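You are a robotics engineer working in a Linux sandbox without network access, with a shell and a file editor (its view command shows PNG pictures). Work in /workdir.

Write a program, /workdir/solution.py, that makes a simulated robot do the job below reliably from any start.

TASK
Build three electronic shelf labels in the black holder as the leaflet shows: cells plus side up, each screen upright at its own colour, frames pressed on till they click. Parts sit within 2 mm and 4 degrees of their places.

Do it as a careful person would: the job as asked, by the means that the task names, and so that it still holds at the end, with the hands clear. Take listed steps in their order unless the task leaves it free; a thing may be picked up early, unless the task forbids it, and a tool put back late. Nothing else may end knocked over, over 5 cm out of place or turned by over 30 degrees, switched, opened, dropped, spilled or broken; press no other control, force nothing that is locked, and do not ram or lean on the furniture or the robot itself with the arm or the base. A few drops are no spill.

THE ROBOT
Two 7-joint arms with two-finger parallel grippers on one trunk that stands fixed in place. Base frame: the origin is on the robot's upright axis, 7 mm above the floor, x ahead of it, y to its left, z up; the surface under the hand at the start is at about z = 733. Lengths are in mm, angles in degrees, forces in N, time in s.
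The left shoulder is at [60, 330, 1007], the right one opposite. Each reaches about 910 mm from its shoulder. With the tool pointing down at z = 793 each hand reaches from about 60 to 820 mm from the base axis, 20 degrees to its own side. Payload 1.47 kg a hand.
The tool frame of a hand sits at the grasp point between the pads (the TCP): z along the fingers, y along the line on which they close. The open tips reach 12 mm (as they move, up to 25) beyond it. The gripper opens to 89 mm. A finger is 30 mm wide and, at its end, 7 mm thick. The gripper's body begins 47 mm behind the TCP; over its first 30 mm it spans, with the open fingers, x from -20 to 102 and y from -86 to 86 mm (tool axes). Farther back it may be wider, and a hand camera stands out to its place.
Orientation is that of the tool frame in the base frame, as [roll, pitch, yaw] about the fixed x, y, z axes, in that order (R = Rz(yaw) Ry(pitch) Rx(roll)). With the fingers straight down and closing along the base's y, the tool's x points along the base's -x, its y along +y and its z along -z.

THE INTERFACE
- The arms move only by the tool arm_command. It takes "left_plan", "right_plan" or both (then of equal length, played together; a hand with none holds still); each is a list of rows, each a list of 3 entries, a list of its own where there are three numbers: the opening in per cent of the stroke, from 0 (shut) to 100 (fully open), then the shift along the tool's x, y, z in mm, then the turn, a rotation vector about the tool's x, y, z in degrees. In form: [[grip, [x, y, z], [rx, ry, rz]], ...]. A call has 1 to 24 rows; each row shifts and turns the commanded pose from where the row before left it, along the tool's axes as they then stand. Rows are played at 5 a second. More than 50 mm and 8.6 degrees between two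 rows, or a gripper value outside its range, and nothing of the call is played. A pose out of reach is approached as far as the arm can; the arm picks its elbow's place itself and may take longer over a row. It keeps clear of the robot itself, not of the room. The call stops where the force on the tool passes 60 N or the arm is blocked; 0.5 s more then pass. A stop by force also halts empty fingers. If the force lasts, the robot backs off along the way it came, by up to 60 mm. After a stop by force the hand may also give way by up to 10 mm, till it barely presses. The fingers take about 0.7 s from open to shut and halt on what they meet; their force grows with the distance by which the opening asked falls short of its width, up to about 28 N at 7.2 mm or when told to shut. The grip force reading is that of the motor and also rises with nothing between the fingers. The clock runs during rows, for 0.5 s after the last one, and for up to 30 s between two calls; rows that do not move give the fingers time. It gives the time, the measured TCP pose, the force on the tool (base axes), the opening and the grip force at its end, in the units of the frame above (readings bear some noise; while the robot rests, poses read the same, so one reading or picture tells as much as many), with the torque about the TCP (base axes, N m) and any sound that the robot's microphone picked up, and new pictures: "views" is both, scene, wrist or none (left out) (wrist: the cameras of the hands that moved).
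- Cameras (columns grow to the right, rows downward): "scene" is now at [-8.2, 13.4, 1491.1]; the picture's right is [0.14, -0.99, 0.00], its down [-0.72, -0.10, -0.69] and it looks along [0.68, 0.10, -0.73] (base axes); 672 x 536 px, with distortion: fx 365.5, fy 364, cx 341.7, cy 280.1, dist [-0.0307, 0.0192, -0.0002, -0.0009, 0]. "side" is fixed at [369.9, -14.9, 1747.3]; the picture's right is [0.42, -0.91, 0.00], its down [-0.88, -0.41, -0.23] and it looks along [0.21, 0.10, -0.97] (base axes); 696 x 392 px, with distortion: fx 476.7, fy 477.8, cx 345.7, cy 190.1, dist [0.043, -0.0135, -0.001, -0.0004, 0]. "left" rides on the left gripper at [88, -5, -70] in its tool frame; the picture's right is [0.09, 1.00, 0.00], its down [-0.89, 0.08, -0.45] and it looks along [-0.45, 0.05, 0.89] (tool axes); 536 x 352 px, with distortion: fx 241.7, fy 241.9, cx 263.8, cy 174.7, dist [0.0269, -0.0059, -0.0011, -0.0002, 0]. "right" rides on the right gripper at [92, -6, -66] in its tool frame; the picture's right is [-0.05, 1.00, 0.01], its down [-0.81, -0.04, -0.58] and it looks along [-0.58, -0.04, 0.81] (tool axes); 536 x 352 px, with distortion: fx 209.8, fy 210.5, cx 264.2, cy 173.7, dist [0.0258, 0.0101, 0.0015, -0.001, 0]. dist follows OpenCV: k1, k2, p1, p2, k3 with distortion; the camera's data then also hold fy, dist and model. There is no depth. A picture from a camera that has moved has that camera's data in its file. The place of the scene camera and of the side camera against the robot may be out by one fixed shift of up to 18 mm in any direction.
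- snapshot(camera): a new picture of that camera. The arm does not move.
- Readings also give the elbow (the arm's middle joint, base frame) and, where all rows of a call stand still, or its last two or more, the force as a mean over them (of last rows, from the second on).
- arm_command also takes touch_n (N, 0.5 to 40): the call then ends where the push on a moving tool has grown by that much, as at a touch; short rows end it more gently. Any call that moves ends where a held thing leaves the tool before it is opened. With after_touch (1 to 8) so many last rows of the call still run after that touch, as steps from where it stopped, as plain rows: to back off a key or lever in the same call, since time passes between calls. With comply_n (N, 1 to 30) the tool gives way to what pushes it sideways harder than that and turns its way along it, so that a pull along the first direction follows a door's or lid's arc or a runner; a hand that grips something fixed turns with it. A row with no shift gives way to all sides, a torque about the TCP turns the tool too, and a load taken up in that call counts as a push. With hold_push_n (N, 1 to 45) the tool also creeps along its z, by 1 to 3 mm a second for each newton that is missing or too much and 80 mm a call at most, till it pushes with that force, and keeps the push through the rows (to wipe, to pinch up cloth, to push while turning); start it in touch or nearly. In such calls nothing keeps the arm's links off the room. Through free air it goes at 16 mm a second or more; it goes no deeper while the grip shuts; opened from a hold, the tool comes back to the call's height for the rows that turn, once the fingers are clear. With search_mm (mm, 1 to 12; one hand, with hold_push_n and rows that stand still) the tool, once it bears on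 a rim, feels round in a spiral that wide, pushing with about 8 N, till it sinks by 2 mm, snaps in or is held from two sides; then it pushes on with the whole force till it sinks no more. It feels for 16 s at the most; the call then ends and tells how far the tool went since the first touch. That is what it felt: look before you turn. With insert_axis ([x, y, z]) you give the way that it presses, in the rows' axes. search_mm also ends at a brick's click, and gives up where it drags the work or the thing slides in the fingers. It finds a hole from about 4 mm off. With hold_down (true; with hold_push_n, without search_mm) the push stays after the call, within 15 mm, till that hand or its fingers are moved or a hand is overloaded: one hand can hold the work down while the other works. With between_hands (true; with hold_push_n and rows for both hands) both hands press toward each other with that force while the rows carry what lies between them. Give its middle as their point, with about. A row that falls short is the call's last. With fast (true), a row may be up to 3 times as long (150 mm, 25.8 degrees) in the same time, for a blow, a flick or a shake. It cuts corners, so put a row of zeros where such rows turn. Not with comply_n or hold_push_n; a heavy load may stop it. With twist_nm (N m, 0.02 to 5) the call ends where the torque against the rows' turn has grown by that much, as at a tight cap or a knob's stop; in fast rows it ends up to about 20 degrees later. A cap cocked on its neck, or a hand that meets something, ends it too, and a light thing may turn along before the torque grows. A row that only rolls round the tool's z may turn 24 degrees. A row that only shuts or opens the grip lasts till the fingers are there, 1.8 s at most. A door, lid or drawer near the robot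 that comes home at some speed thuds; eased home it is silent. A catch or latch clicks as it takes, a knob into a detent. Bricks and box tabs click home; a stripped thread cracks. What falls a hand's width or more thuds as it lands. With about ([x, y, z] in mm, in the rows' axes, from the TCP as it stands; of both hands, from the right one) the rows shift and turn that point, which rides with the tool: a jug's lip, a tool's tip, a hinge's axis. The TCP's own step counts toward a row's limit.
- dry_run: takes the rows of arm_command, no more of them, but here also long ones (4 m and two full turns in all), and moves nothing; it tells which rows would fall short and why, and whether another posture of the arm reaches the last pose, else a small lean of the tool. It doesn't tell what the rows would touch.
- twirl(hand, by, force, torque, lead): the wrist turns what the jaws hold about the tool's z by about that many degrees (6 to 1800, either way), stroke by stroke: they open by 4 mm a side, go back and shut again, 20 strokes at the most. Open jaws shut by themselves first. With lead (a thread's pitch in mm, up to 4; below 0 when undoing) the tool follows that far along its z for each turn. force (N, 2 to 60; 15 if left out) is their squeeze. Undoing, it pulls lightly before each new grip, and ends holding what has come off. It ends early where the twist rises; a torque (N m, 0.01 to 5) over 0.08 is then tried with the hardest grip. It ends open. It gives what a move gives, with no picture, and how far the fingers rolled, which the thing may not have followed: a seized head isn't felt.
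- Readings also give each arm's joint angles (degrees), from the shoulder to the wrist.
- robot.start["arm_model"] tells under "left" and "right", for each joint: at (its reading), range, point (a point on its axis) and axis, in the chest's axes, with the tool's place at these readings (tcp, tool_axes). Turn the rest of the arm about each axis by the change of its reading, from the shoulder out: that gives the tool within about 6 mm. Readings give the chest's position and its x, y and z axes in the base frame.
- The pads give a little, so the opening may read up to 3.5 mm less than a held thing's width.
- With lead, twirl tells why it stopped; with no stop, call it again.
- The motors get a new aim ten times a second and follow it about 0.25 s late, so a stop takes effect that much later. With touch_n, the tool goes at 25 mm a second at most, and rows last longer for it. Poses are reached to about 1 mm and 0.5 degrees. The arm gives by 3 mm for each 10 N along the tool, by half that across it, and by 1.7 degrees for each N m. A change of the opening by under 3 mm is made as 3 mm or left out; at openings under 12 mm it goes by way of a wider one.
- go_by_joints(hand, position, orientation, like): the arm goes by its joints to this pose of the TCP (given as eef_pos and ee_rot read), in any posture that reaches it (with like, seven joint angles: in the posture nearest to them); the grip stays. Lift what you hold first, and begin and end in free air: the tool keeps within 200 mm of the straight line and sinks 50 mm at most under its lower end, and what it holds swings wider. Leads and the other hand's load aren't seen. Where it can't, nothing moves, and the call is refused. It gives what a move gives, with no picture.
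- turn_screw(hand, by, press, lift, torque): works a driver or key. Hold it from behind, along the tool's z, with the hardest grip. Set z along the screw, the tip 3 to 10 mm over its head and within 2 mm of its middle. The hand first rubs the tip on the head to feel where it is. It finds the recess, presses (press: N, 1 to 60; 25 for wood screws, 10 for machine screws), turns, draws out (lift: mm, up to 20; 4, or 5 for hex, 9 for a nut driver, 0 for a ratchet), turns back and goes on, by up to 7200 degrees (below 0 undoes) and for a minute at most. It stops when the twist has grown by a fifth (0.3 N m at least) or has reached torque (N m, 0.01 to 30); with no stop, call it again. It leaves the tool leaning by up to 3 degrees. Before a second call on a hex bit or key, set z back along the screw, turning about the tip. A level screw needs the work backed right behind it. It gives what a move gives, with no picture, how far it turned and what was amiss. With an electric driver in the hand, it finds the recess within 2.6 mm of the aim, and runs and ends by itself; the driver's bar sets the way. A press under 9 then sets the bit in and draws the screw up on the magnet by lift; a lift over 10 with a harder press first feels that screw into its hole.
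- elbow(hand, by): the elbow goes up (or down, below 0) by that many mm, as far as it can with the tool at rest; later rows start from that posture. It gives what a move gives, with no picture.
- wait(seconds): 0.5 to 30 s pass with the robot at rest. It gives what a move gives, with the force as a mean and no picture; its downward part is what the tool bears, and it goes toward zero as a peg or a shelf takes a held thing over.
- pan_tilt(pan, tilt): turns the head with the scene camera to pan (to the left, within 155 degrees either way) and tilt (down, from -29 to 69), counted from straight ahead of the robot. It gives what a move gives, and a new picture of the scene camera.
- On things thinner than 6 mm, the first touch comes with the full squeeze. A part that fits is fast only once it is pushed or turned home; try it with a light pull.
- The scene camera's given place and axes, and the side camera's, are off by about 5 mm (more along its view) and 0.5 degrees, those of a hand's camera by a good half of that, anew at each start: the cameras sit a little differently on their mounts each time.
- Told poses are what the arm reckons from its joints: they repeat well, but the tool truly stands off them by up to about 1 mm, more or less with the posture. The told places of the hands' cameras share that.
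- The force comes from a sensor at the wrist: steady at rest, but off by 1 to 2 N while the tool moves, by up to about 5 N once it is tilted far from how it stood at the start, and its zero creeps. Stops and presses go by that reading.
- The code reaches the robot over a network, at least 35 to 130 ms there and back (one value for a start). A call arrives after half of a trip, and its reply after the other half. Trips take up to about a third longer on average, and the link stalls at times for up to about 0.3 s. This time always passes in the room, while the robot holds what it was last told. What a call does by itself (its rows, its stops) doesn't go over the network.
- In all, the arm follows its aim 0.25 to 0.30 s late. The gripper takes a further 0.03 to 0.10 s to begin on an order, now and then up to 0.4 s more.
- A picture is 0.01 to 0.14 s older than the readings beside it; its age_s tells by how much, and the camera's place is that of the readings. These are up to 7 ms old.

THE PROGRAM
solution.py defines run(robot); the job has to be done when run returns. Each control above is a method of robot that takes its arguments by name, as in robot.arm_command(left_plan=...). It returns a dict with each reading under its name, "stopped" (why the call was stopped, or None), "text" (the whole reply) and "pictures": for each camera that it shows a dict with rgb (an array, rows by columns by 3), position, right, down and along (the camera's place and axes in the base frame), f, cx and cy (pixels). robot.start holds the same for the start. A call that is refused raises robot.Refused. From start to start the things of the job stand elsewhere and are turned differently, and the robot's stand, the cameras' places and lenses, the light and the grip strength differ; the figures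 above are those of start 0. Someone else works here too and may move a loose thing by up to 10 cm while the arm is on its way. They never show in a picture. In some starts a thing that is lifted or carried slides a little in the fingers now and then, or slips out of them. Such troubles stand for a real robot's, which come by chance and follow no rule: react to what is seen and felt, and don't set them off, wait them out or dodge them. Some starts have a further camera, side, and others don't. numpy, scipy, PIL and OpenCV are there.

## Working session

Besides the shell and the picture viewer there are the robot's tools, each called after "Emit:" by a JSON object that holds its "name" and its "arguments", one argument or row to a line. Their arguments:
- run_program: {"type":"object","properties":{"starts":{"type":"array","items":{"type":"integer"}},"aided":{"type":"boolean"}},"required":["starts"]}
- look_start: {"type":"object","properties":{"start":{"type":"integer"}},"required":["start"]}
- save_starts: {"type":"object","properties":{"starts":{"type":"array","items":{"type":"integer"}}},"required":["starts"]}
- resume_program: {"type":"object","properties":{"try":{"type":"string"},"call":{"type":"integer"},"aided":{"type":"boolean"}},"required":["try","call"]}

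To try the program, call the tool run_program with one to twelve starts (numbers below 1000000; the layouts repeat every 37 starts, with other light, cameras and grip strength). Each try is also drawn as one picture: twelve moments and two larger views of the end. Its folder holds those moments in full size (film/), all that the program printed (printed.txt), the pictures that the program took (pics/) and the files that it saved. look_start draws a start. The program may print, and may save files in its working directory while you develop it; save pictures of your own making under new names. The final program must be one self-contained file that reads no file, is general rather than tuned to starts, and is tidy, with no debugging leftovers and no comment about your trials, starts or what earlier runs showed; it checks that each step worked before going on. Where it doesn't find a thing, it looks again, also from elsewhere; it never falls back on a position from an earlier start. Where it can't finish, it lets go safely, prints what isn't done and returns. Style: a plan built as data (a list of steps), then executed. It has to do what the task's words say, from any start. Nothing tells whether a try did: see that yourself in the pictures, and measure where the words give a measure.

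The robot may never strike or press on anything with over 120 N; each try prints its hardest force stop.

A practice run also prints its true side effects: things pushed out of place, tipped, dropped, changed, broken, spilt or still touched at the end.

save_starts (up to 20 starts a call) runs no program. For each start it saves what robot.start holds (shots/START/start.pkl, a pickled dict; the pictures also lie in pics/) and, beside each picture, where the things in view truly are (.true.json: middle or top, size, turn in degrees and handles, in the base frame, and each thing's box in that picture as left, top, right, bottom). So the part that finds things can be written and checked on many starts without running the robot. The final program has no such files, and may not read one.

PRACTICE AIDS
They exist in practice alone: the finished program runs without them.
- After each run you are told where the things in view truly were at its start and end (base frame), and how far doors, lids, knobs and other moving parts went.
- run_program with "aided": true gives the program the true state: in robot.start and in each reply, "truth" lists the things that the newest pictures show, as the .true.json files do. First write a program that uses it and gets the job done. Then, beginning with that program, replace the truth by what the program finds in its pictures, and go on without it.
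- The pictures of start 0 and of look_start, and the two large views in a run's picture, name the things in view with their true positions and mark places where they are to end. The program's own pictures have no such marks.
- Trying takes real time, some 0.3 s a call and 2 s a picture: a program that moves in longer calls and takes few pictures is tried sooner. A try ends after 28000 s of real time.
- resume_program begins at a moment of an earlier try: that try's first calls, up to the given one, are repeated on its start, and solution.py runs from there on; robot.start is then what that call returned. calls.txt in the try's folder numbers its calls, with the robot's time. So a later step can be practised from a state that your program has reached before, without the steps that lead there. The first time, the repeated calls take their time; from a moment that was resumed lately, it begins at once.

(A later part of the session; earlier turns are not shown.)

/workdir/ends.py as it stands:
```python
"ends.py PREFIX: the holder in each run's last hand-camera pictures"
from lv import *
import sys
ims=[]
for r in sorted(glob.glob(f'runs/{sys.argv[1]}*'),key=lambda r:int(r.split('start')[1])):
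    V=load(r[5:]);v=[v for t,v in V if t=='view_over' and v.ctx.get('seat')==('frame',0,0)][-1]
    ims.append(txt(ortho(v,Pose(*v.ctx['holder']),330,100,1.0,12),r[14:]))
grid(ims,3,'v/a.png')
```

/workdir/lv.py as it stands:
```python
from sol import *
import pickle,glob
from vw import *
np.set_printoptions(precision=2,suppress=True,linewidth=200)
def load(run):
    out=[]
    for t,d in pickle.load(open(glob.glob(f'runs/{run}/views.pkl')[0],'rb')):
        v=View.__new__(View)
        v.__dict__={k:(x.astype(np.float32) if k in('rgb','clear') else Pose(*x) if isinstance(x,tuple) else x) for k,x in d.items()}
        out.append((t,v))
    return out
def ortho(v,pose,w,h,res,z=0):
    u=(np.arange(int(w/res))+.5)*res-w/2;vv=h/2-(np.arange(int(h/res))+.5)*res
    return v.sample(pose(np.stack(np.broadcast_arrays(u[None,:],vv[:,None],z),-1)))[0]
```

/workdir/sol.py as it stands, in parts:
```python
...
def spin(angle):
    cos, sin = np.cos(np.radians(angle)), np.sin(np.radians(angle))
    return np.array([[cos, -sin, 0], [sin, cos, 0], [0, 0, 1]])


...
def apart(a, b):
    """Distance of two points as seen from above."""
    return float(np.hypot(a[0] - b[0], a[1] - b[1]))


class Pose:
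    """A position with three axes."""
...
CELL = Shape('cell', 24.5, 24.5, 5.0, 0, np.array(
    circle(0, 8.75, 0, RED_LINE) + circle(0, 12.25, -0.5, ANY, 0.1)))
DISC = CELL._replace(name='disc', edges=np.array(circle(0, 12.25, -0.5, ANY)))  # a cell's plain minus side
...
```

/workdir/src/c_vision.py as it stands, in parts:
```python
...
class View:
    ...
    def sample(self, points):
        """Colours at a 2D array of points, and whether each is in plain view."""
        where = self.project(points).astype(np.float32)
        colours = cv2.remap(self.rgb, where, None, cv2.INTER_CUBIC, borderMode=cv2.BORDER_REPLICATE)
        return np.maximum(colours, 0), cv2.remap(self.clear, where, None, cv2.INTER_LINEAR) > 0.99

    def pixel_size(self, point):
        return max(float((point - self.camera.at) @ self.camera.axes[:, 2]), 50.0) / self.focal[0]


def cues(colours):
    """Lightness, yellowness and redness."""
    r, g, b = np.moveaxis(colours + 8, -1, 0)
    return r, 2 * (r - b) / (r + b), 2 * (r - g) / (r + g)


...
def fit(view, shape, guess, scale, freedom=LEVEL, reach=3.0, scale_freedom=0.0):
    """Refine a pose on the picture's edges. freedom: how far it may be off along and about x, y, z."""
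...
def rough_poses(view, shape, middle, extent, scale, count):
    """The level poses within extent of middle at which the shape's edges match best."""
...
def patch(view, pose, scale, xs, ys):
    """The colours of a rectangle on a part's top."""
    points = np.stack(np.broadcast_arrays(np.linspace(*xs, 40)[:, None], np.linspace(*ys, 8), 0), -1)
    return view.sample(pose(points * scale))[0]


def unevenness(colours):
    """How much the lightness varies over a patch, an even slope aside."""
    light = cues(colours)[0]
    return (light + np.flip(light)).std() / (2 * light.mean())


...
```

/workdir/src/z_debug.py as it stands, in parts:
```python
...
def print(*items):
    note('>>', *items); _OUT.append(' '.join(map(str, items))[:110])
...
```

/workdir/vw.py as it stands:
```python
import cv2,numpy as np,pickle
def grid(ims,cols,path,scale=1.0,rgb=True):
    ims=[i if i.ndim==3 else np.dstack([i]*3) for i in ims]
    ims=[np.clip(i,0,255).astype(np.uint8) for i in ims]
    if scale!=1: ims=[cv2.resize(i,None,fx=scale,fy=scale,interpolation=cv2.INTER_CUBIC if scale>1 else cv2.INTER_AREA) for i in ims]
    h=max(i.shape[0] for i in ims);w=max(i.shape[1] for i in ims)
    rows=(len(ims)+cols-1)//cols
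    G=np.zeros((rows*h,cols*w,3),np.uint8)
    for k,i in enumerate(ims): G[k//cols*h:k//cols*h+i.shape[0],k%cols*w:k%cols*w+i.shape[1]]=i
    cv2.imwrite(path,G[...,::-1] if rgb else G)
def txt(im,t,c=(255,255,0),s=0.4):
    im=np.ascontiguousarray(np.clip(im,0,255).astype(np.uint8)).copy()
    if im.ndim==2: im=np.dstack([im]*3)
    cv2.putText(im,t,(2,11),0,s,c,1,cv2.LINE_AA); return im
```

Emit:
{"name": "run_program", "arguments": {
  "starts": [122,123,126,128,129,130,134,142,143,147,111,114]
}}

```text
start 122: the program ran to its end; ended at 873 s after 626 calls; force stops 0; side effects: none; picture: runs/047_start122/film.png
truly, at the start (base frame, mm): label back shell middle [503.0, 194.0, 755.0], turned -96.0 degrees; coin cell middle [646.0, 161.0, 766.0], turned 94.0 degrees; coin cell middle [570.0, -276.0, 766.0], turned -126.0 degrees; white price screen middle [585.0, 79.0, 766.0], turned -110.0 degrees; label back shell middle [454.0, 87.0, 755.0], turned -92.0 degrees; coin cell middle [700.0, 160.0, 766.0], turned 57.0 degrees; coin cell middle [620.0, -302.0, 766.0], turned -120.0 degrees; yellow price screen middle [550.0, -9.0, 766.0], turned -79.0 degrees; label back shell middle [441.0, -39.0, 755.0], turned -118.0 degrees; coin cell middle [757.0, 149.0, 766.0], turned -70.0 degrees; coin cell middle [670.0, -330.0, 766.0], turned -116.0 degrees; red price screen middle [515.0, -113.0, 766.0], turned 66.0 degrees; label front frame middle [443.0, -143.0, 753.0], turned -81.0 degrees; label front frame middle [393.0, -248.0, 753.0], turned -93.0 degrees; label front frame middle [491.0, -240.0, 753.0], turned 86.0 degrees; thumb nut middle [472.0, -349.0, 756.0], turned -48.0 degrees
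truly, at the end (base frame, mm): label back shell middle [695.0, 27.0, 763.0], turned -101.0 degrees; coin cell middle [678.0, -58.0, 763.0], turned 69.0 degrees; coin cell middle [652.0, -187.0, 763.0], turned -98.0 degrees; white price screen middle [696.0, 28.0, 769.0], turned -101.0 degrees; label back shell middle [655.0, -172.0, 763.0], turned -101.0 degrees; coin cell middle [692.0, 12.0, 763.0], turned 33.0 degrees; coin cell middle [672.0, -88.0, 763.0], turned -93.0 degrees; yellow price screen middle [674.0, -73.0, 769.0], turned -101.0 degrees; label back shell middle [675.0, -73.0, 763.0], turned -101.0 degrees; coin cell middle [698.0, 42.0, 763.0], turned -93.0 degrees; coin cell middle [658.0, -157.0, 763.0], turned -94.0 degrees; red price screen middle [655.0, -172.0, 769.0], turned -101.0 degrees; label front frame middle [655.0, -172.0, 771.0], turned -101.0 degrees; label front frame middle [695.0, 27.0, 771.0], turned -102.0 degrees; label front frame middle [675.0, -73.0, 771.0], turned 79.0 degrees; green header board middle [375.0, -470.0, 787.0], turned -112.0 degrees
All three labels are built and their frames have clicked.

start 123: the program ran to its end; ended at 841 s after 605 calls; force stops 0; side effects: none; picture: runs/047_start123/film.png
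truly, at the start (base frame, mm): label back shell middle [535.0, 104.0, 754.0], turned -130.0 degrees; coin cell middle [618.0, 110.0, 766.0], turned 92.0 degrees; coin cell middle [557.0, -349.0, 766.0], turned -89.0 degrees; white price screen middle [594.0, -205.0, 765.0], turned -117.0 degrees; label back shell middle [474.0, -151.0, 754.0], turned -137.0 degrees; coin cell middle [676.0, 105.0, 766.0], turned -79.0 degrees; coin cell middle [613.0, -367.0, 766.0], turned 82.0 degrees; yellow price screen middle [628.0, -108.0, 765.0], turned -99.0 degrees; label back shell middle [540.0, -86.0, 754.0], turned -125.0 degrees; coin cell middle [733.0, 96.0, 766.0], turned 86.0 degrees; coin cell middle [663.0, -382.0, 766.0], turned -105.0 degrees; red price screen middle [665.0, -17.0, 765.0], turned 76.0 degrees; label front frame middle [566.0, 32.0, 752.0], turned -117.0 degrees; label front frame middle [401.0, -280.0, 752.0], turned 60.0 degrees; label front frame middle [443.0, -337.0, 752.0], turned -101.0 degrees; sign post middle [577.0, -456.0, 836.0], turned -108.0 degrees
truly, at the end (base frame, mm): label back shell middle [725.0, -50.0, 761.0], turned -104.0 degrees; coin cell middle [684.0, -211.0, 762.0], turned 65.0 degrees; coin cell middle [700.0, -150.0, 762.0], turned -59.0 degrees; white price screen middle [725.0, -49.0, 767.0], turned -104.0 degrees; label back shell middle [680.0, -224.0, 761.0], turned -104.0 degrees; coin cell middle [677.0, -237.0, 762.0], turned -109.0 degrees; coin cell middle [722.0, -63.0, 762.0], turned 110.0 degrees; yellow price screen middle [703.0, -136.0, 767.0], turned -105.0 degrees; label back shell middle [703.0, -137.0, 761.0], turned -105.0 degrees; coin cell middle [729.0, -37.0, 762.0], turned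 63.0 degrees; coin cell middle [707.0, -123.0, 762.0], turned -78.0 degrees; red price screen middle [680.0, -224.0, 767.0], turned -104.0 degrees; label front frame middle [703.0, -137.0, 768.0], turned -104.0 degrees; label front frame middle [725.0, -50.0, 768.0], turned 75.0 degrees; label front frame middle [680.0, -224.0, 768.0], turned -104.0 degrees; green header board middle [364.0, -517.0, 787.0], turned -106.0 degrees
All three labels are built and their frames have clicked.

start 126: the program ran to its end; ended at 940 s after 668 calls; force stops 0; side effects: none; picture: runs/047_start126/film.png
truly, at the start (base frame, mm): label back shell middle [481.0, 219.0, 751.0], turned -84.0 degrees; coin cell middle [682.0, 226.0, 763.0], turned -96.0 degrees; coin cell middle [590.0, -301.0, 763.0], turned -79.0 degrees; white price screen middle [543.0, 51.0, 763.0], turned 97.0 degrees; label back shell middle [447.0, 117.0, 751.0], turned -97.0 degrees; coin cell middle [745.0, 216.0, 763.0], turned -132.0 degrees; coin cell middle [650.0, -288.0, 763.0], turned -87.0 degrees; yellow price screen middle [576.0, -157.0, 763.0], turned -96.0 degrees; label back shell middle [477.0, -10.0, 751.0], turned -118.0 degrees; coin cell middle [806.0, 204.0, 763.0], turned -83.0 degrees; coin cell middle [713.0, -277.0, 763.0], turned -63.0 degrees; red price screen middle [561.0, -63.0, 763.0], turned 125.0 degrees; label front frame middle [435.0, -122.0, 749.0], turned -128.0 degrees; label front frame middle [454.0, -309.0, 749.0], turned -177.0 degrees; label front frame middle [467.0, -230.0, 749.0], turned -95.0 degrees; sign post middle [621.0, -371.0, 827.0], turned -93.0 degrees
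truly, at the end (base frame, mm): label back shell middle [677.0, -105.0, 759.0], turned -92.0 degrees; coin cell middle [685.0, 59.0, 759.0], turned -120.0 degrees; coin cell middle [677.0, -92.0, 759.0], turned -46.0 degrees; white price screen middle [685.0, 73.0, 764.0], turned -92.0 degrees; label back shell middle [681.0, -16.0, 759.0], turned -93.0 degrees; coin cell middle [681.0, -3.0, 759.0], turned -155.0 degrees; coin cell middle [680.0, -30.0, 759.0], turned -66.0 degrees; yellow price screen middle [681.0, -17.0, 764.0], turned -92.0 degrees; label back shell middle [685.0, 73.0, 759.0], turned -92.0 degrees; coin cell middle [686.0, 86.0, 759.0], turned -101.0 degrees; coin cell middle [677.0, -119.0, 759.0], turned -36.0 degrees; red price screen middle [677.0, -105.0, 764.0], turned -91.0 degrees; label front frame middle [681.0, -16.0, 765.0], turned -93.0 degrees; label front frame middle [685.0, 73.0, 765.0], turned -93.0 degrees; label front frame middle [677.0, -105.0, 765.0], turned -92.0 degrees; green header board middle [426.0, -459.0, 784.0], turned -80.0 degrees
All three labels are built and their frames have clicked.

start 128: the program ran to its end; ended at 1080 s after 705 calls; force stops 0; side effects: none; picture: runs/047_start128/film.png
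truly, at the start (base frame, mm): label back shell middle [480.0, 200.0, 756.0], turned -83.0 degrees; coin cell middle [610.0, 184.0, 767.0], turned 86.0 degrees; coin cell middle [637.0, -298.0, 767.0], turned 109.0 degrees; white price screen middle [596.0, -156.0, 768.0], turned 74.0 degrees; label back shell middle [477.0, 101.0, 756.0], turned -83.0 degrees; coin cell middle [662.0, 174.0, 767.0], turned 59.0 degrees; coin cell middle [694.0, -296.0, 767.0], turned 100.0 degrees; yellow price screen middle [564.0, 49.0, 768.0], turned 99.0 degrees; label back shell middle [453.0, 3.0, 756.0], turned -91.0 degrees; coin cell middle [718.0, 166.0, 767.0], turned 85.0 degrees; coin cell middle [750.0, -296.0, 767.0], turned 72.0 degrees; red price screen middle [576.0, -51.0, 768.0], turned 79.0 degrees; label front frame middle [448.0, -91.0, 754.0], turned -164.0 degrees; label front frame middle [418.0, -199.0, 754.0], turned -93.0 degrees; label front frame middle [497.0, -284.0, 754.0], turned -5.0 degrees; green header board middle [406.0, -428.0, 789.0], turned -105.0 degrees
truly, at the end (base frame, mm): label back shell middle [703.0, 49.0, 764.0], turned -96.0 degrees; coin cell middle [694.0, -31.0, 764.0], turned 57.0 degrees; coin cell middle [684.0, -126.0, 764.0], turned 137.0 degrees; white price screen middle [703.0, 49.0, 769.0], turned -96.0 degrees; label back shell middle [693.0, -46.0, 764.0], turned -96.0 degrees; coin cell middle [701.0, 35.0, 764.0], turned 34.0 degrees; coin cell middle [681.0, -154.0, 764.0], turned 127.0 degrees; yellow price screen middle [693.0, -46.0, 769.0], turned -96.0 degrees; label back shell middle [683.0, -140.0, 764.0], turned -96.0 degrees; coin cell middle [705.0, 64.0, 764.0], turned 60.0 degrees; coin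 cell middle [691.0, -60.0, 764.0], turned 93.0 degrees; red price screen middle [683.0, -140.0, 769.0], turned -96.0 degrees; label front frame middle [703.0, 49.0, 771.0], turned -96.0 degrees; label front frame middle [693.0, -46.0, 771.0], turned -96.0 degrees; label front frame middle [683.0, -140.0, 771.0], turned -96.0 degrees; green header board middle [406.0, -428.0, 789.0], turned -105.0 degrees
fit a cell in label 3: no such part is to be seen
All three labels are built and their frames have clicked.

start 129: the program ran to its end; ended at 938 s after 616 calls; force stops 0; side effects: none; picture: runs/047_start129/film.png
truly, at the start (base frame, mm): label back shell middle [437.0, 219.0, 750.0], turned -88.0 degrees; coin cell middle [614.0, 206.0, 761.0], turned -77.0 degrees; coin cell middle [601.0, -277.0, 761.0], turned -68.0 degrees; white price screen middle [558.0, 148.0, 763.0], turned 67.0 degrees; label back shell middle [471.0, 113.0, 750.0], turned -51.0 degrees; coin cell middle [671.0, 220.0, 761.0], turned -87.0 degrees; coin cell middle [657.0, -258.0, 761.0], turned -90.0 degrees; yellow price screen middle [570.0, -54.0, 763.0], turned 91.0 degrees; label back shell middle [437.0, 9.0, 750.0], turned -92.0 degrees; coin cell middle [731.0, 236.0, 761.0], turned 106.0 degrees; coin cell middle [709.0, -235.0, 761.0], turned -58.0 degrees; red price screen middle [556.0, 47.0, 763.0], turned 93.0 degrees; label front frame middle [463.0, -67.0, 748.0], turned 172.0 degrees; label front frame middle [436.0, -279.0, 748.0], turned -145.0 degrees; label front frame middle [483.0, -170.0, 748.0], turned -104.0 degrees; thumb nut middle [543.0, -315.0, 751.0], turned -97.0 degrees
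truly, at the end (base frame, mm): label back shell middle [672.0, -87.0, 758.0], turned -90.0 degrees; coin cell middle [672.0, 81.0, 758.0], turned -100.0 degrees; coin cell middle [672.0, -101.0, 758.0], turned -33.0 degrees; white price screen middle [672.0, 95.0, 763.0], turned -90.0 degrees; label back shell middle [671.0, 4.0, 758.0], turned -90.0 degrees; coin cell middle [672.0, 17.0, 758.0], turned -111.0 degrees; coin cell middle [672.0, -73.0, 758.0], turned -63.0 degrees; yellow price screen middle [671.0, 4.0, 763.0], turned -90.0 degrees; label back shell middle [672.0, 95.0, 758.0], turned -90.0 degrees; coin cell middle [672.0, 108.0, 758.0], turned 81.0 degrees; coin cell middle [672.0, -10.0, 758.0], turned -34.0 degrees; red price screen middle [672.0, -87.0, 763.0], turned -90.0 degrees; label front frame middle [672.0, -87.0, 765.0], turned 90.0 degrees; label front frame middle [672.0, 95.0, 765.0], turned -90.0 degrees; label front frame middle [671.0, 4.0, 765.0], turned -90.0 degrees; green header board middle [440.0, -452.0, 785.0], turned -89.0 degrees
All three labels are built and their frames have clicked.

start 130: the program ran to its end; ended at 919 s after 653 calls; force stops 0; side effects: none; picture: runs/047_start130/film.png
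truly, at the start (base frame, mm): label back shell middle [561.0, 216.0, 755.0], turned -114.0 degrees; coin cell middle [656.0, 244.0, 765.0], turned 86.0 degrees; coin cell middle [641.0, -258.0, 765.0], turned 79.0 degrees; white price screen middle [617.0, 151.0, 767.0], turned -105.0 degrees; label back shell middle [520.0, 129.0, 755.0], turned -116.0 degrees; coin cell middle [709.0, 246.0, 765.0], turned -72.0 degrees; coin cell middle [700.0, -260.0, 765.0], turned 100.0 degrees; yellow price screen middle [605.0, 43.0, 767.0], turned 93.0 degrees; label back shell middle [510.0, 10.0, 755.0], turned -113.0 degrees; coin cell middle [772.0, 251.0, 765.0], turned -70.0 degrees; coin cell middle [754.0, -256.0, 765.0], turned 100.0 degrees; red price screen middle [587.0, -52.0, 767.0], turned 54.0 degrees; label front frame middle [488.0, -90.0, 753.0], turned 143.0 degrees; label front frame middle [499.0, -226.0, 753.0], turned -82.0 degrees; label front frame middle [573.0, -170.0, 753.0], turned 57.0 degrees; thumb nut middle [542.0, -312.0, 756.0], turned -101.0 degrees
truly, at the end (base frame, mm): label back shell middle [764.0, 82.0, 763.0], turned -98.0 degrees; coin cell middle [766.0, 96.0, 763.0], turned 54.0 degrees; coin cell middle [735.0, -123.0, 763.0], turned 109.0 degrees; white price screen middle [764.0, 82.0, 768.0], turned -98.0 degrees; label back shell middle [751.0, -14.0, 763.0], turned -98.0 degrees; coin cell middle [762.0, 67.0, 763.0], turned -104.0 degrees; coin cell middle [739.0, -95.0, 763.0], turned 127.0 degrees; yellow price screen middle [751.0, -13.0, 768.0], turned -98.0 degrees; label back shell middle [737.0, -109.0, 763.0], turned -98.0 degrees; coin cell middle [754.0, 1.0, 763.0], turned -98.0 degrees; coin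 cell middle [749.0, -28.0, 763.0], turned 126.0 degrees; red price screen middle [737.0, -109.0, 768.0], turned -98.0 degrees; label front frame middle [751.0, -14.0, 770.0], turned 82.0 degrees; label front frame middle [737.0, -109.0, 770.0], turned -98.0 degrees; label front frame middle [764.0, 82.0, 770.0], turned 82.0 degrees; green header board middle [452.0, -398.0, 791.0], turned -99.0 degrees
All three labels are built and their frames have clicked.

start 134: the program ran to its end; ended at 827 s after 578 calls; force stops 0; side effects: none; picture: runs/047_start134/film.png
truly, at the start (base frame, mm): label back shell middle [531.0, 136.0, 753.0], turned -103.0 degrees; coin cell middle [602.0, 147.0, 766.0], turned 77.0 degrees; coin cell middle [576.0, -355.0, 766.0], turned -139.0 degrees; white price screen middle [523.0, -220.0, 765.0], turned -108.0 degrees; label back shell middle [475.0, -64.0, 753.0], turned -103.0 degrees; coin cell middle [644.0, 117.0, 766.0], turned 61.0 degrees; coin cell middle [634.0, -372.0, 766.0], turned -110.0 degrees; yellow price screen middle [539.0, -125.0, 765.0], turned -97.0 degrees; label back shell middle [369.0, -110.0, 753.0], turned -86.0 degrees; coin cell middle [698.0, 90.0, 766.0], turned -114.0 degrees; coin cell middle [681.0, -385.0, 766.0], turned -130.0 degrees; red price screen middle [562.0, -29.0, 765.0], turned 94.0 degrees; label front frame middle [439.0, -232.0, 751.0], turned 102.0 degrees; label front frame middle [356.0, -309.0, 751.0], turned -127.0 degrees; label front frame middle [461.0, -331.0, 751.0], turned 98.0 degrees; sign post middle [534.0, -432.0, 830.0], turned -97.0 degrees
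truly, at the end (base frame, mm): label back shell middle [638.0, 10.0, 761.0], turned -97.0 degrees; coin cell middle [627.0, -70.0, 762.0], turned 57.0 degrees; coin cell middle [623.0, -98.0, 762.0], turned -107.0 degrees; white price screen middle [638.0, 10.0, 767.0], turned -98.0 degrees; label back shell middle [613.0, -178.0, 761.0], turned -97.0 degrees; coin cell middle [640.0, 24.0, 762.0], turned 37.0 degrees; coin cell middle [612.0, -192.0, 762.0], turned -91.0 degrees; yellow price screen middle [625.0, -83.0, 767.0], turned -97.0 degrees; label back shell middle [625.0, -84.0, 761.0], turned -97.0 degrees; coin cell middle [636.0, -4.0, 762.0], turned -129.0 degrees; coin cell middle [616.0, -164.0, 762.0], turned -108.0 degrees; red price screen middle [614.0, -178.0, 767.0], turned -97.0 degrees; label front frame middle [625.0, -84.0, 769.0], turned 83.0 degrees; label front frame middle [638.0, 10.0, 769.0], turned -97.0 degrees; label front frame middle [613.0, -178.0, 769.0], turned 82.0 degrees; sign post middle [534.0, -432.0, 830.0], turned -97.0 degrees
All three labels are built and their frames have clicked.

start 142: the program ran to its end; ended at 1019 s after 715 calls; force stops 0; side effects: none; picture: runs/047_start142/film.png
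truly, at the start (base frame, mm): label back shell middle [486.0, 244.0, 746.0], turned -69.0 degrees; coin cell middle [595.0, 255.0, 757.0], turned 102.0 degrees; coin cell middle [713.0, -131.0, 757.0], turned -95.0 degrees; white price screen middle [639.0, 49.0, 759.0], turned 84.0 degrees; label back shell middle [502.0, -63.0, 746.0], turned 92.0 degrees; coin cell middle [653.0, 277.0, 757.0], turned -88.0 degrees; coin cell middle [769.0, -115.0, 757.0], turned 105.0 degrees; yellow price screen middle [598.0, 147.0, 759.0], turned -75.0 degrees; label back shell middle [465.0, 145.0, 746.0], turned -72.0 degrees; coin cell middle [704.0, 296.0, 757.0], turned -48.0 degrees; coin cell middle [827.0, -103.0, 757.0], turned 117.0 degrees; red price screen middle [667.0, -39.0, 759.0], turned 97.0 degrees; label front frame middle [488.0, 48.0, 744.0], turned 89.0 degrees; label front frame middle [552.0, -220.0, 744.0], turned 175.0 degrees; label front frame middle [612.0, -137.0, 744.0], turned 24.0 degrees; cell board middle [652.0, 277.0, 747.0], turned -71.0 degrees
truly, at the end (base frame, mm): label back shell middle [717.0, 173.0, 754.0], turned -80.0 degrees; coin cell middle [731.0, 93.0, 754.0], turned 73.0 degrees; coin cell middle [752.0, -26.0, 754.0], turned -71.0 degrees; white price screen middle [717.0, 173.0, 759.0], turned -80.0 degrees; label back shell middle [750.0, -12.0, 754.0], turned 100.0 degrees; coin cell middle [719.0, 159.0, 754.0], turned -109.0 degrees; coin cell middle [747.0, 1.0, 754.0], turned 127.0 degrees; yellow price screen middle [734.0, 80.0, 759.0], turned -80.0 degrees; label back shell middle [734.0, 80.0, 754.0], turned -80.0 degrees; coin cell middle [715.0, 187.0, 754.0], turned -71.0 degrees; coin cell middle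 [736.0, 66.0, 754.0], turned 125.0 degrees; red price screen middle [749.0, -12.0, 759.0], turned -80.0 degrees; label front frame middle [734.0, 80.0, 761.0], turned 100.0 degrees; label front frame middle [750.0, -12.0, 761.0], turned 100.0 degrees; label front frame middle [717.0, 173.0, 761.0], turned 100.0 degrees; folded blue t-shirt middle [580.0, 495.0, 770.0], turned -79.0 degrees
All three labels are built and their frames have clicked.

start 143: the program ran to its end; ended at 974 s after 673 calls; force stops 0; side effects: none; picture: runs/047_start143/film.png
truly, at the start (base frame, mm): label back shell middle [535.0, -230.0, 748.0], turned -113.0 degrees; coin cell middle [615.0, 227.0, 758.0], turned 100.0 degrees; coin cell middle [690.0, -192.0, 758.0], turned -88.0 degrees; white price screen middle [678.0, -83.0, 758.0], turned 115.0 degrees; label back shell middle [525.0, -55.0, 748.0], turned -131.0 degrees; coin cell middle [674.0, 248.0, 758.0], turned -42.0 degrees; coin cell middle [751.0, -175.0, 758.0], turned 110.0 degrees; yellow price screen middle [610.0, 121.0, 758.0], turned -100.0 degrees; label back shell middle [561.0, 59.0, 748.0], turned -76.0 degrees; coin cell middle [728.0, 275.0, 758.0], turned 127.0 degrees; coin cell middle [811.0, -160.0, 758.0], turned -67.0 degrees; red price screen middle [647.0, 19.0, 758.0], turned 99.0 degrees; label front frame middle [484.0, 131.0, 746.0], turned 89.0 degrees; label front frame middle [601.0, -164.0, 746.0], turned -74.0 degrees; label front frame middle [488.0, 232.0, 746.0], turned -79.0 degrees; screen board middle [642.0, 16.0, 749.0], turned -72.0 degrees
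truly, at the end (base frame, mm): label back shell middle [740.0, 53.0, 756.0], turned -84.0 degrees; coin cell middle [731.0, 133.0, 756.0], turned 71.0 degrees; coin cell middle [751.0, -55.0, 756.0], turned -58.0 degrees; white price screen middle [730.0, 148.0, 761.0], turned -84.0 degrees; label back shell middle [730.0, 148.0, 756.0], turned -84.0 degrees; coin cell middle [728.0, 162.0, 756.0], turned -64.0 degrees; coin cell middle [749.0, -27.0, 756.0], turned 139.0 degrees; yellow price screen middle [740.0, 53.0, 761.0], turned -84.0 degrees; label back shell middle [750.0, -41.0, 756.0], turned -84.0 degrees; coin cell middle [739.0, 68.0, 756.0], turned 106.0 degrees; coin cell middle [742.0, 39.0, 756.0], turned -42.0 degrees; red price screen middle [750.0, -41.0, 761.0], turned -84.0 degrees; label front frame middle [730.0, 148.0, 763.0], turned 96.0 degrees; label front frame middle [750.0, -41.0, 763.0], turned -84.0 degrees; label front frame middle [740.0, 53.0, 763.0], turned -84.0 degrees; green header board middle [574.0, -464.0, 782.0], turned -100.0 degrees
All three labels are built and their frames have clicked.

start 147: the program ran to its end; ended at 828 s after 593 calls; force stops 0; side effects: none; picture: runs/047_start147/film.png
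truly, at the start (base frame, mm): label back shell middle [431.0, 360.0, 741.0], turned -89.0 degrees; coin cell middle [635.0, 378.0, 754.0], turned -70.0 degrees; coin cell middle [714.0, -61.0, 754.0], turned 80.0 degrees; white price screen middle [575.0, 315.0, 753.0], turned -83.0 degrees; label back shell middle [455.0, 261.0, 741.0], turned -89.0 degrees; coin cell middle [680.0, 403.0, 754.0], turned 144.0 degrees; coin cell middle [757.0, -39.0, 754.0], turned -70.0 degrees; yellow price screen middle [596.0, 216.0, 753.0], turned 103.0 degrees; label back shell middle [469.0, 147.0, 741.0], turned -69.0 degrees; coin cell middle [727.0, 430.0, 754.0], turned -51.0 degrees; coin cell middle [806.0, -11.0, 754.0], turned -56.0 degrees; red price screen middle [619.0, 124.0, 753.0], turned -53.0 degrees; label front frame middle [534.0, 50.0, 739.0], turned 73.0 degrees; label front frame middle [515.0, -83.0, 739.0], turned 115.0 degrees; label front frame middle [617.0, -3.0, 739.0], turned -90.0 degrees; thumb nut middle [603.0, -134.0, 742.0], turned -111.0 degrees
truly, at the end (base frame, mm): label back shell middle [691.0, 292.0, 750.0], turned -79.0 degrees; coin cell middle [713.0, 177.0, 750.0], turned -90.0 degrees; coin cell middle [694.0, 277.0, 750.0], turned 109.0 degrees; white price screen middle [690.0, 292.0, 756.0], turned -79.0 degrees; label back shell middle [710.0, 192.0, 750.0], turned -79.0 degrees; coin cell middle [726.0, 107.0, 750.0], turned 122.0 degrees; coin cell middle [688.0, 307.0, 750.0], turned -45.0 degrees; yellow price screen middle [710.0, 192.0, 756.0], turned -79.0 degrees; label back shell middle [729.0, 92.0, 750.0], turned -79.0 degrees; coin cell middle [707.0, 207.0, 750.0], turned -71.0 degrees; coin cell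 middle [732.0, 77.0, 750.0], turned -52.0 degrees; red price screen middle [729.0, 92.0, 756.0], turned -79.0 degrees; label front frame middle [691.0, 292.0, 758.0], turned 101.0 degrees; label front frame middle [710.0, 192.0, 758.0], turned 101.0 degrees; label front frame middle [729.0, 92.0, 758.0], turned -79.0 degrees; folded blue t-shirt middle [549.0, 604.0, 765.0], turned -78.0 degrees
All three labels are built and their frames have clicked.

start 111: the program ran to its end; ended at 813 s after 599 calls; force stops 0; side effects: none; picture: runs/047_start111/film.png
truly, at the start (base frame, mm): label back shell middle [436.0, 273.0, 739.0], turned -94.0 degrees; coin cell middle [639.0, 241.0, 751.0], turned -93.0 degrees; coin cell middle [632.0, -212.0, 751.0], turned 102.0 degrees; white price screen middle [598.0, 144.0, 750.0], turned -89.0 degrees; label back shell middle [476.0, 142.0, 739.0], turned -94.0 degrees; coin cell middle [697.0, 224.0, 751.0], turned -95.0 degrees; coin cell middle [692.0, -214.0, 751.0], turned 70.0 degrees; yellow price screen middle [592.0, 39.0, 750.0], turned 109.0 degrees; label back shell middle [435.0, 13.0, 739.0], turned -95.0 degrees; coin cell middle [756.0, 208.0, 751.0], turned -113.0 degrees; coin cell middle [752.0, -220.0, 751.0], turned 95.0 degrees; red price screen middle [573.0, -68.0, 750.0], turned 64.0 degrees; label front frame middle [469.0, -77.0, 737.0], turned -25.0 degrees; label front frame middle [457.0, -189.0, 737.0], turned -119.0 degrees; label front frame middle [541.0, -272.0, 737.0], turned -4.0 degrees; cell board middle [697.0, 224.0, 741.0], turned -105.0 degrees
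truly, at the end (base frame, mm): label back shell middle [690.0, -68.0, 746.0], turned -89.0 degrees; coin cell middle [686.0, 124.0, 747.0], turned -117.0 degrees; coin cell middle [690.0, -81.0, 747.0], turned 133.0 degrees; white price screen middle [686.0, 110.0, 752.0], turned -89.0 degrees; label back shell middle [687.0, 111.0, 746.0], turned -89.0 degrees; coin cell middle [687.0, 97.0, 747.0], turned -116.0 degrees; coin cell middle [689.0, 8.0, 747.0], turned 99.0 degrees; yellow price screen middle [688.0, 21.0, 752.0], turned -89.0 degrees; label back shell middle [688.0, 22.0, 746.0], turned -89.0 degrees; coin cell middle [688.0, 35.0, 747.0], turned -133.0 degrees; coin cell middle [689.0, -54.0, 747.0], turned 118.0 degrees; red price screen middle [689.0, -68.0, 752.0], turned -89.0 degrees; label front frame middle [688.0, 22.0, 753.0], turned -89.0 degrees; label front frame middle [687.0, 111.0, 753.0], turned -89.0 degrees; label front frame middle [690.0, -68.0, 753.0], turned -89.0 degrees; green header board middle [458.0, -441.0, 771.0], turned -91.0 degrees
All three labels are built and their frames have clicked.

start 114: the program ran to its end; ended at 841 s after 614 calls; force stops 0; side effects: none; picture: runs/047_start114/film.png
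truly, at the start (base frame, mm): label back shell middle [496.0, -114.0, 755.0], turned -43.0 degrees; coin cell middle [662.0, 153.0, 766.0], turned -90.0 degrees; coin cell middle [658.0, -340.0, 766.0], turned 81.0 degrees; white price screen middle [649.0, 56.0, 767.0], turned 107.0 degrees; label back shell middle [469.0, -316.0, 755.0], turned -102.0 degrees; coin cell middle [720.0, 157.0, 766.0], turned 76.0 degrees; coin cell middle [717.0, -345.0, 766.0], turned 98.0 degrees; yellow price screen middle [638.0, -141.0, 767.0], turned -81.0 degrees; label back shell middle [565.0, 148.0, 755.0], turned 95.0 degrees; coin cell middle [781.0, 165.0, 766.0], turned 83.0 degrees; coin cell middle [776.0, -351.0, 766.0], turned -108.0 degrees; red price screen middle [651.0, -41.0, 767.0], turned 88.0 degrees; label front frame middle [532.0, -28.0, 753.0], turned -85.0 degrees; label front frame middle [517.0, 76.0, 753.0], turned 99.0 degrees; label front frame middle [578.0, -279.0, 753.0], turned -114.0 degrees; thumb nut middle [525.0, -374.0, 756.0], turned -134.0 degrees
truly, at the end (base frame, mm): label back shell middle [737.0, -75.0, 763.0], turned -98.0 degrees; coin cell middle [739.0, -62.0, 763.0], turned -118.0 degrees; coin cell middle [726.0, -150.0, 763.0], turned 108.0 degrees; white price screen middle [750.0, 13.0, 768.0], turned -98.0 degrees; label back shell middle [725.0, -164.0, 763.0], turned -98.0 degrees; coin cell middle [748.0, 0.0, 763.0], turned 54.0 degrees; coin cell middle [723.0, -178.0, 763.0], turned 127.0 degrees; yellow price screen middle [737.0, -76.0, 768.0], turned -98.0 degrees; label back shell middle [750.0, 14.0, 763.0], turned 82.0 degrees; coin cell middle [752.0, 27.0, 763.0], turned 53.0 degrees; coin cell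 middle [735.0, -89.0, 763.0], turned -89.0 degrees; red price screen middle [725.0, -164.0, 768.0], turned -98.0 degrees; label front frame middle [725.0, -164.0, 770.0], turned -98.0 degrees; label front frame middle [750.0, 14.0, 770.0], turned 82.0 degrees; label front frame middle [737.0, -75.0, 770.0], turned -98.0 degrees; green header board middle [450.0, -478.0, 791.0], turned -95.0 degrees
All three labels are built and their frames have clicked.
```

```bash
cd /workdir && cp -r src old/src_047 && python st.py 047 && python ends.py 047
```

```text
047_start111 scale ['94.55'] cells -0.1/1 -0.1/1 -0.1/1 0.1/1 0.1/2 0.2/1 | scr -0.4 -0.2 -0.3 | top  | snaps 3 surveys 4 legs 15
047_start114 scale ['95.16'] cells -0.1/1 0.1/1 0.2/1 0.2/2 0.3/1 0.2/1 | scr -0.3 -0.1 0.1 | top  | snaps 3 surveys 4 legs 18
047_start122 scale ['107.62'] cells 0.1/2 0.1/1 0.3/2 0.2/1 0.1/1 0.2/1 | scr -0.3 -0.5 -0.7 | top 0.7 -0.2 | snaps 3 surveys 4 legs 15
047_start123 scale ['94.72'] cells 0.1/1 0.2/1 0.2/1 -0.0/1 0.2/1 -0.0/1 | scr -0.2 -0.0 0.2 | top  | snaps 3 surveys 4 legs 15
     shell1 118.00  in hand 0.74 [-0.95 -0.02 1.08] [-11.03 0.13 -0.11]
     shell1 118.00  in hand 0.91 [0.09 0.75 0.37] [ 8.96 -0.15 0.03]
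     screen3 621.70  DRAW [-1.08 -0.95 0. ]
047_start126 scale ['94.00'] cells 0.1/1 0.2/1 0.3/1 -0.0/1 0.3/1 0.2/2 | scr 0.3 0.0 0.2 | top 1.0 1.1 1.4 1.5 1.5 1.4 | snaps 3 surveys 4 legs 15
047_start128 scale ['100.83'] cells 0.0/1 0.2/1 0.5/3 -0.2/1 0.2/1 -0.1/1 | scr -0.4 -0.6 -0.5 | top  | snaps 3 surveys 10 legs 19
     cell2 340.50  ! stopped in row 4 (left hand): the arm was blocked; the commanded pose is now the measured one 386.70
     cell3 504.40  confirm 0.44 [ -2.06 -3.08 -22.1 ] h -1.10 0.00
     cell3 616.60  confirm 0.29 [ -0.86 -0.42 -12.84] h 6.09 0.00
     cell3 616.60 >> fit a cell in label 3: no such part is to be seen
     cell3 625.90  confirm 0.36 [-0.65 0.71 -3.48] h 15.84 0.00
     frame1 912.90  in hand 0.52 [ 0.14 -2. 3.11] [11.41 -0.27 -0.13]
047_start129 scale ['95.69'] cells 0.0/1 -0.1/1 -0.1/1 0.2/1 -0.2/1 0.0/1 | scr 0.0 -0.1 -0.3 | top  | snaps 3 surveys 4 legs 18
     screen3 687.40  confirm 0.69 [0.18 1.31 6.41] h 12.31 0.00
047_start130 scale ['102.17'] cells 0.1/1 0.0/1 -0.1/1 0.1/1 0.1/1 0.2/1 | scr -0.2 -0.3 -0.4 | top 1.5 1.7 | snaps 3 surveys 4 legs 19
     shell3 206.10  confirm 0.08 [ 0.49 5.86 -16.43] h -16.05 0.00
047_start134 scale ['100.62'] cells 0.3/1 0.2/1 0.1/1 0.1/1 0.1/1 -0.1/1 | scr -0.1 -0.0 -0.4 | top  | snaps 3 surveys 4 legs 15
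047_start142 scale ['98.54'] cells 0.1/1 -0.1/1 0.2/1 0.0/1 0.2/1 0.1/1 | scr 0.1 -0.0 -0.1 | top 0.8 1.0 1.1 0.8 1.0 1.2 | snaps 3 surveys 4 legs 17
047_start143 scale ['100.02'] cells -0.1/1 0.1/1 0.2/1 0.1/1 0.1/1 -0.0/1 | scr -0.2 -0.5 -0.2 | top 0.9 1.2 | snaps 3 surveys 4 legs 17
047_start147 scale ['107.08'] cells 0.2/2 0.2/1 -0.1/2 0.1/2 0.1/1 0.1/1 | scr -0.2 -0.3 -0.1 | top  | snaps 3 surveys 4 legs 15
```

View /workdir/v/a.png

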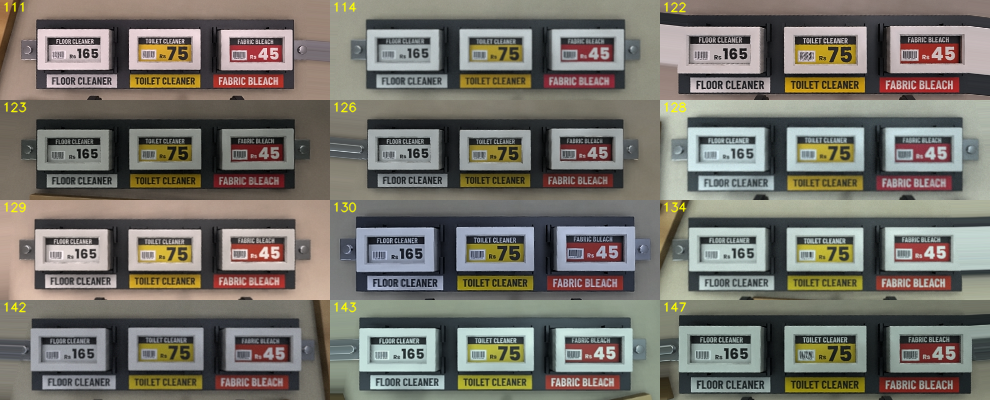

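```bash
cd /workdir && L=runs/047_start128/log.txt; grep -n "seen" $L | cut -c1-230; n=$(grep -n "blocked" $L | cut -d: -f1); sed -n "$((n-6)),$((n+4))p" $L | cut -c1-170; n=$(grep -n "label 3 504" $L | cut -d: -f1); sed -n "$n,+62p" $L | grep -v "  off " | cut -c1-150; grep -l "blocked" runs/0{38,44,47}*/log.txt
```

```text
38:shell seen [(477.0, 100.0, '', 0.88), (453.0, 3.0, '', 0.87), (480.0, 200.0, '', 0.87)]
39:cell seen [(611.0, 184.0, '', 0.92), (662.0, 173.0, '', 0.91), (718.0, 165.0, '', 0.91)]
40:screen seen [(597.0, -155.0, 'white', 0.94), (564.0, 50.0, 'yellow', 0.91), (575.0, -51.0, 'red', 0.72)]
41:frame seen [(418.0, -198.0, '', 0.92), (448.0, -90.0, '', 0.89), (497.0, -283.0, '', 0.82)]
151:cell seen [(750.0, -295.0, '', 0.76), (584.0, -35.0, '', 0.73)]
152:disc seen []
182:cell seen [(638.0, -295.0, '', 0.68)]
183:disc seen [(635.0, -295.0, '', 0.98)]
206:>> fit a cell in label 3: no such part is to be seen
213:cell seen [(582.0, -35.0, '', 0.74), (695.0, -295.0, '', 0.61)]
214:disc seen []
  in hand 0.96 [ 0.08 -0.1  -0.07] [0. 0. 0.]
  [view 48] view_over 369.90
  SEATED cell 0.88 [0.51 0.86 0.09] [ 0.  0. -0.]
    off [1.23 0.05 3.21] [-0.27 -0.07 -0.08] [6.3, 53.8, 35.4, 81.3, -68.3, 38.1, 67.7]
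      press 15 [-0.6  0.4 -1.4] [-0.5  3.9 19. ] 0.00 [-69.1, 37.3, 68.8]
      press 24 [-0.1  0.  -0.4] [ 0.1  4.5 29.1] 0.00 [-68.7, 36.9, 68.9]
    !  stopped in row 4 (left hand): the arm was blocked; the commanded pose is now the measured one 386.70
      press 34 [ 1.1  0.  -0.5] [-0.2  2.6  3. ] 0.00 [-67.3, 36.0, 68.6]
    off [-0.2  0.1 -1.5] [0.37 0.16 0.1 ] [8.4, 53.7, 32.0, 81.6, -66.8, 36.3, 68.2]
    off [-0.77  0.45 -2.59] [-0.   -0.   -0.33] [7.6, 51.4, 33.0, 82.4, -64.8, 37.1, 66.0]
  TAMP cell left 30.00 [1.51 0.61 0.71 0.51]
fit a cell in label 3 504.40
  leg right cost 0.15 lean 20.00 twist -35.61 [584.23 -35.11 779.3 ] [ 683.52 -126.44  766.46]
  [view 59] approach 510.10
  confirm 0.44 [ -2.06  -3.08 -22.1 ] h -1.10 0.00
  [view 60] view_over 522.10
  [view 61] view_over 525.90
  [view 62] view_over 528.80
  [view 63] view_over 537.70
  [view 64] view_over 540.70
cell seen [(638.0, -295.0, '', 0.68)]
disc seen [(635.0, -295.0, '', 0.98)]
  leg right cost 0.17 lean 20.00 twist -37.73 [ 638.49 -295.25  777.69] [ 683.52 -126.44  766.46]
  [view 65] approach 577.50
  confirm 0.94 [ 3.04  0.79 -8.25] h 11.14 0.00
  [view 66] approach 580.90
  near 0.96 [ 0.12 -0.82  0.1 ]
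  grip -0.29 [-0.3  0.4  0.3] depth 6.99
  [view 67] place 589.00
  in hand 0.96 [ 0.15 -0.06  0.49] [0. 0. 0.]
  holder 0.97 [0.08 0.08 0.25] shell 0.85 [-0.44 -0.04 -0.03] 0.08
  [view 68] hover 592.20
  in hand 0.94 [0.02 0.19 0.03] [0. 0. 0.]
  [view 69] view_over 600.70
  SEATED cell 0.94 [-0.3   0.43  0.12] [ 0.  0. -0.]
      press 15 [ 0.7  0.3 -0.8] [ 0.7 -0.6 15.9] 0.00 [-71.7, 28.4, 79.8]
  TAMP cell right 30.00 [0.3 0.2]
fit a cell in label 3 616.60
  leg right cost 0.04 lean 68.00 twist 9.89 [452.74   4.01 755.27] [452.74   4.01 767.61]
  leg right cost 0.13 lean 20.00 twist -37.99 [ 634.56 -294.8   777.23] [452.74   4.01 755.27]
  [view 70] approach 622.20
  confirm 0.29 [ -0.86  -0.42 -12.84] h 6.09 0.00
>> fit a cell in label 3: no such part is to be seen
fit a cell in label 3 625.90
  [view 71] view_over 631.50
  [view 72] view_over 634.60
  [view 73] view_over 643.70
  [view 74] view_over 646.60
  [view 75] view_over 649.50
cell seen [(582.0, -35.0, '', 0.74), (695.0, -295.0, '', 0.61)]
disc seen []
  leg right cost 0.15 lean 20.00 twist -35.76 [581.59 -34.75 777.61] [ 680.44 -155.1   766.46]
  [view 76] approach 687.20
  confirm 0.36 [-0.65  0.71 -3.48] h 15.84 0.00
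  leg right cost 0.14 lean 20.00 twist -34.32 [ 694.83 -295.06  770.94] [ 680.44 -155.1   766.46]
  [view 77] approach 698.40
  confirm 0.95 [ 0.63  0.12 -1.36] h 11.29 0.00
  [view 78] approach 701.60
  near 0.96 [-0.11 -0.5   0.03]
  grip -0.29 [-0.3  0.5  0.3] depth 6.42
  [view 79] place 710.50
  in hand 0.94 [-0.24 -0.23  0.39] [0. 0. 0.]
  holder 0.98 [0.07 0.26 0.29] shell 0.74 [-0.21  0.01  0.06] -0.07
  [view 80] hover 713.90
  in hand 0.95 [ 0.42 -0.01 -0.09] [0. 0. 0.]
  [view 81] view_over 722.70
  SEATED cell 0.92 [-0.56  0.14 -0.09] [0. 0. 0.]
      press 15 [-0.1  0.1 -0.2] [ 0.6 -0.8 15.8] 0.00 [-60.1, 17.7, 73.6]
runs/047_start128/log.txt
runs/047_start142/log.txt
runs/047_start143/log.txt
```

```bash
cd /workdir && cat > t49.py <<'E'
from lv import *
V=load('047_start128');ims=[]
for i in (16,17,18,62,63,64,73,74,75):
    t,v=V[i];c=v.ctx;H=Pose(*c['holder']);k=c['scale']
    mid=np.append(v.camera.at[:2],H.at[2]+12)
    R=[rough_poses(v,s,mid,290,k,12) for s in(CELL,DISC)]
    for xy in((637,-298),(694,-296),(750,-296)):
        p=Pose((*xy,H.at[2]+11.3))
        if not v.sample(p.at[None,None])[1].all(): continue
        rk=[next((n for n,q in enumerate(r) if apart(q.at,xy)<6),None) for r in R]
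        ring,disc=(fit(v,s,p,k,(2,2,1,0,0,0),3) for s in(CELL,DISC))
        top=patch(v,disc.pose,k,(-7,7),(-7,7));_,y,r=cues(top)
        print(i,c['side'],xy,'d%.0f'%apart(mid,xy),'px%.2f'%v.pixel_size(p.at),rk,'ring %.2f disc %.2f'%(ring.quality,disc.quality),'y%.2f r%.2f un%.3f rs%.3f'%(y.mean(),r.mean(),unevenness(top),r.std()))
    if i in(17,18,63,64,74,75): ims.append(txt(ortho(v,Pose((694,-296,H.at[2]+11),spin(0)),180,70,0.55),str(i)))
grid(ims,3,'v/a.png')
E
python t49.py
```

```text
16 right (637, -298) d295 px1.15 [None, None] ring 0.56 disc 0.79 y-0.09 r-0.05 un0.062 rs0.045
18 right (637, -298) d72 px1.28 [None, 2] ring 0.19 disc 0.88 y-0.06 r-0.04 un0.069 rs0.021
18 right (694, -296) d66 px1.24 [None, 0] ring 0.08 disc 0.85 y-0.01 r-0.00 un0.038 rs0.009
18 right (750, -296) d100 px1.20 [None, 1] ring 0.09 disc 0.89 y-0.01 r-0.00 un0.055 rs0.013
62 left (637, -298) d315 px1.27 [None, None] ring 0.77 disc 0.97 y-0.01 r0.07 un0.063 rs0.055
62 left (694, -296) d332 px1.25 [None, None] ring 0.71 disc 0.92 y-0.01 r0.07 un0.050 rs0.049
63 right (637, -298) d180 px1.16 [None, 0] ring 0.10 disc 0.86 y-0.00 r0.00 un0.039 rs0.012
64 right (637, -298) d115 px1.30 [4, 1] ring 0.41 disc 0.82 y-0.09 r-0.05 un0.067 rs0.033
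64 right (694, -296) d93 px1.26 [None, 3] ring 0.08 disc 0.87 y-0.04 r-0.03 un0.075 rs0.014
64 right (750, -296) d104 px1.22 [None, 9] ring 0.13 disc 0.23 y0.29 r0.10 un0.047 rs0.011
73 right (637, -298) d247 px1.16 [None, None] ring 0.17 disc 0.19 y0.35 r0.13 un0.025 rs0.012
74 right (637, -298) d147 px1.16 [None, None] ring 0.12 disc 0.26 y0.35 r0.13 un0.019 rs0.015
75 right (637, -298) d58 px1.30 [None, 5] ring 0.06 disc 0.37 y0.40 r0.14 un0.030 rs0.011
75 right (694, -296) d20 px1.26 [None, 3] ring 0.24 disc 0.96 y-0.07 r-0.05 un0.077 rs0.020
75 right (750, -296) d63 px1.22 [None, 10] ring 0.08 disc 0.27 y0.34 r0.12 un0.055 rs0.011
```

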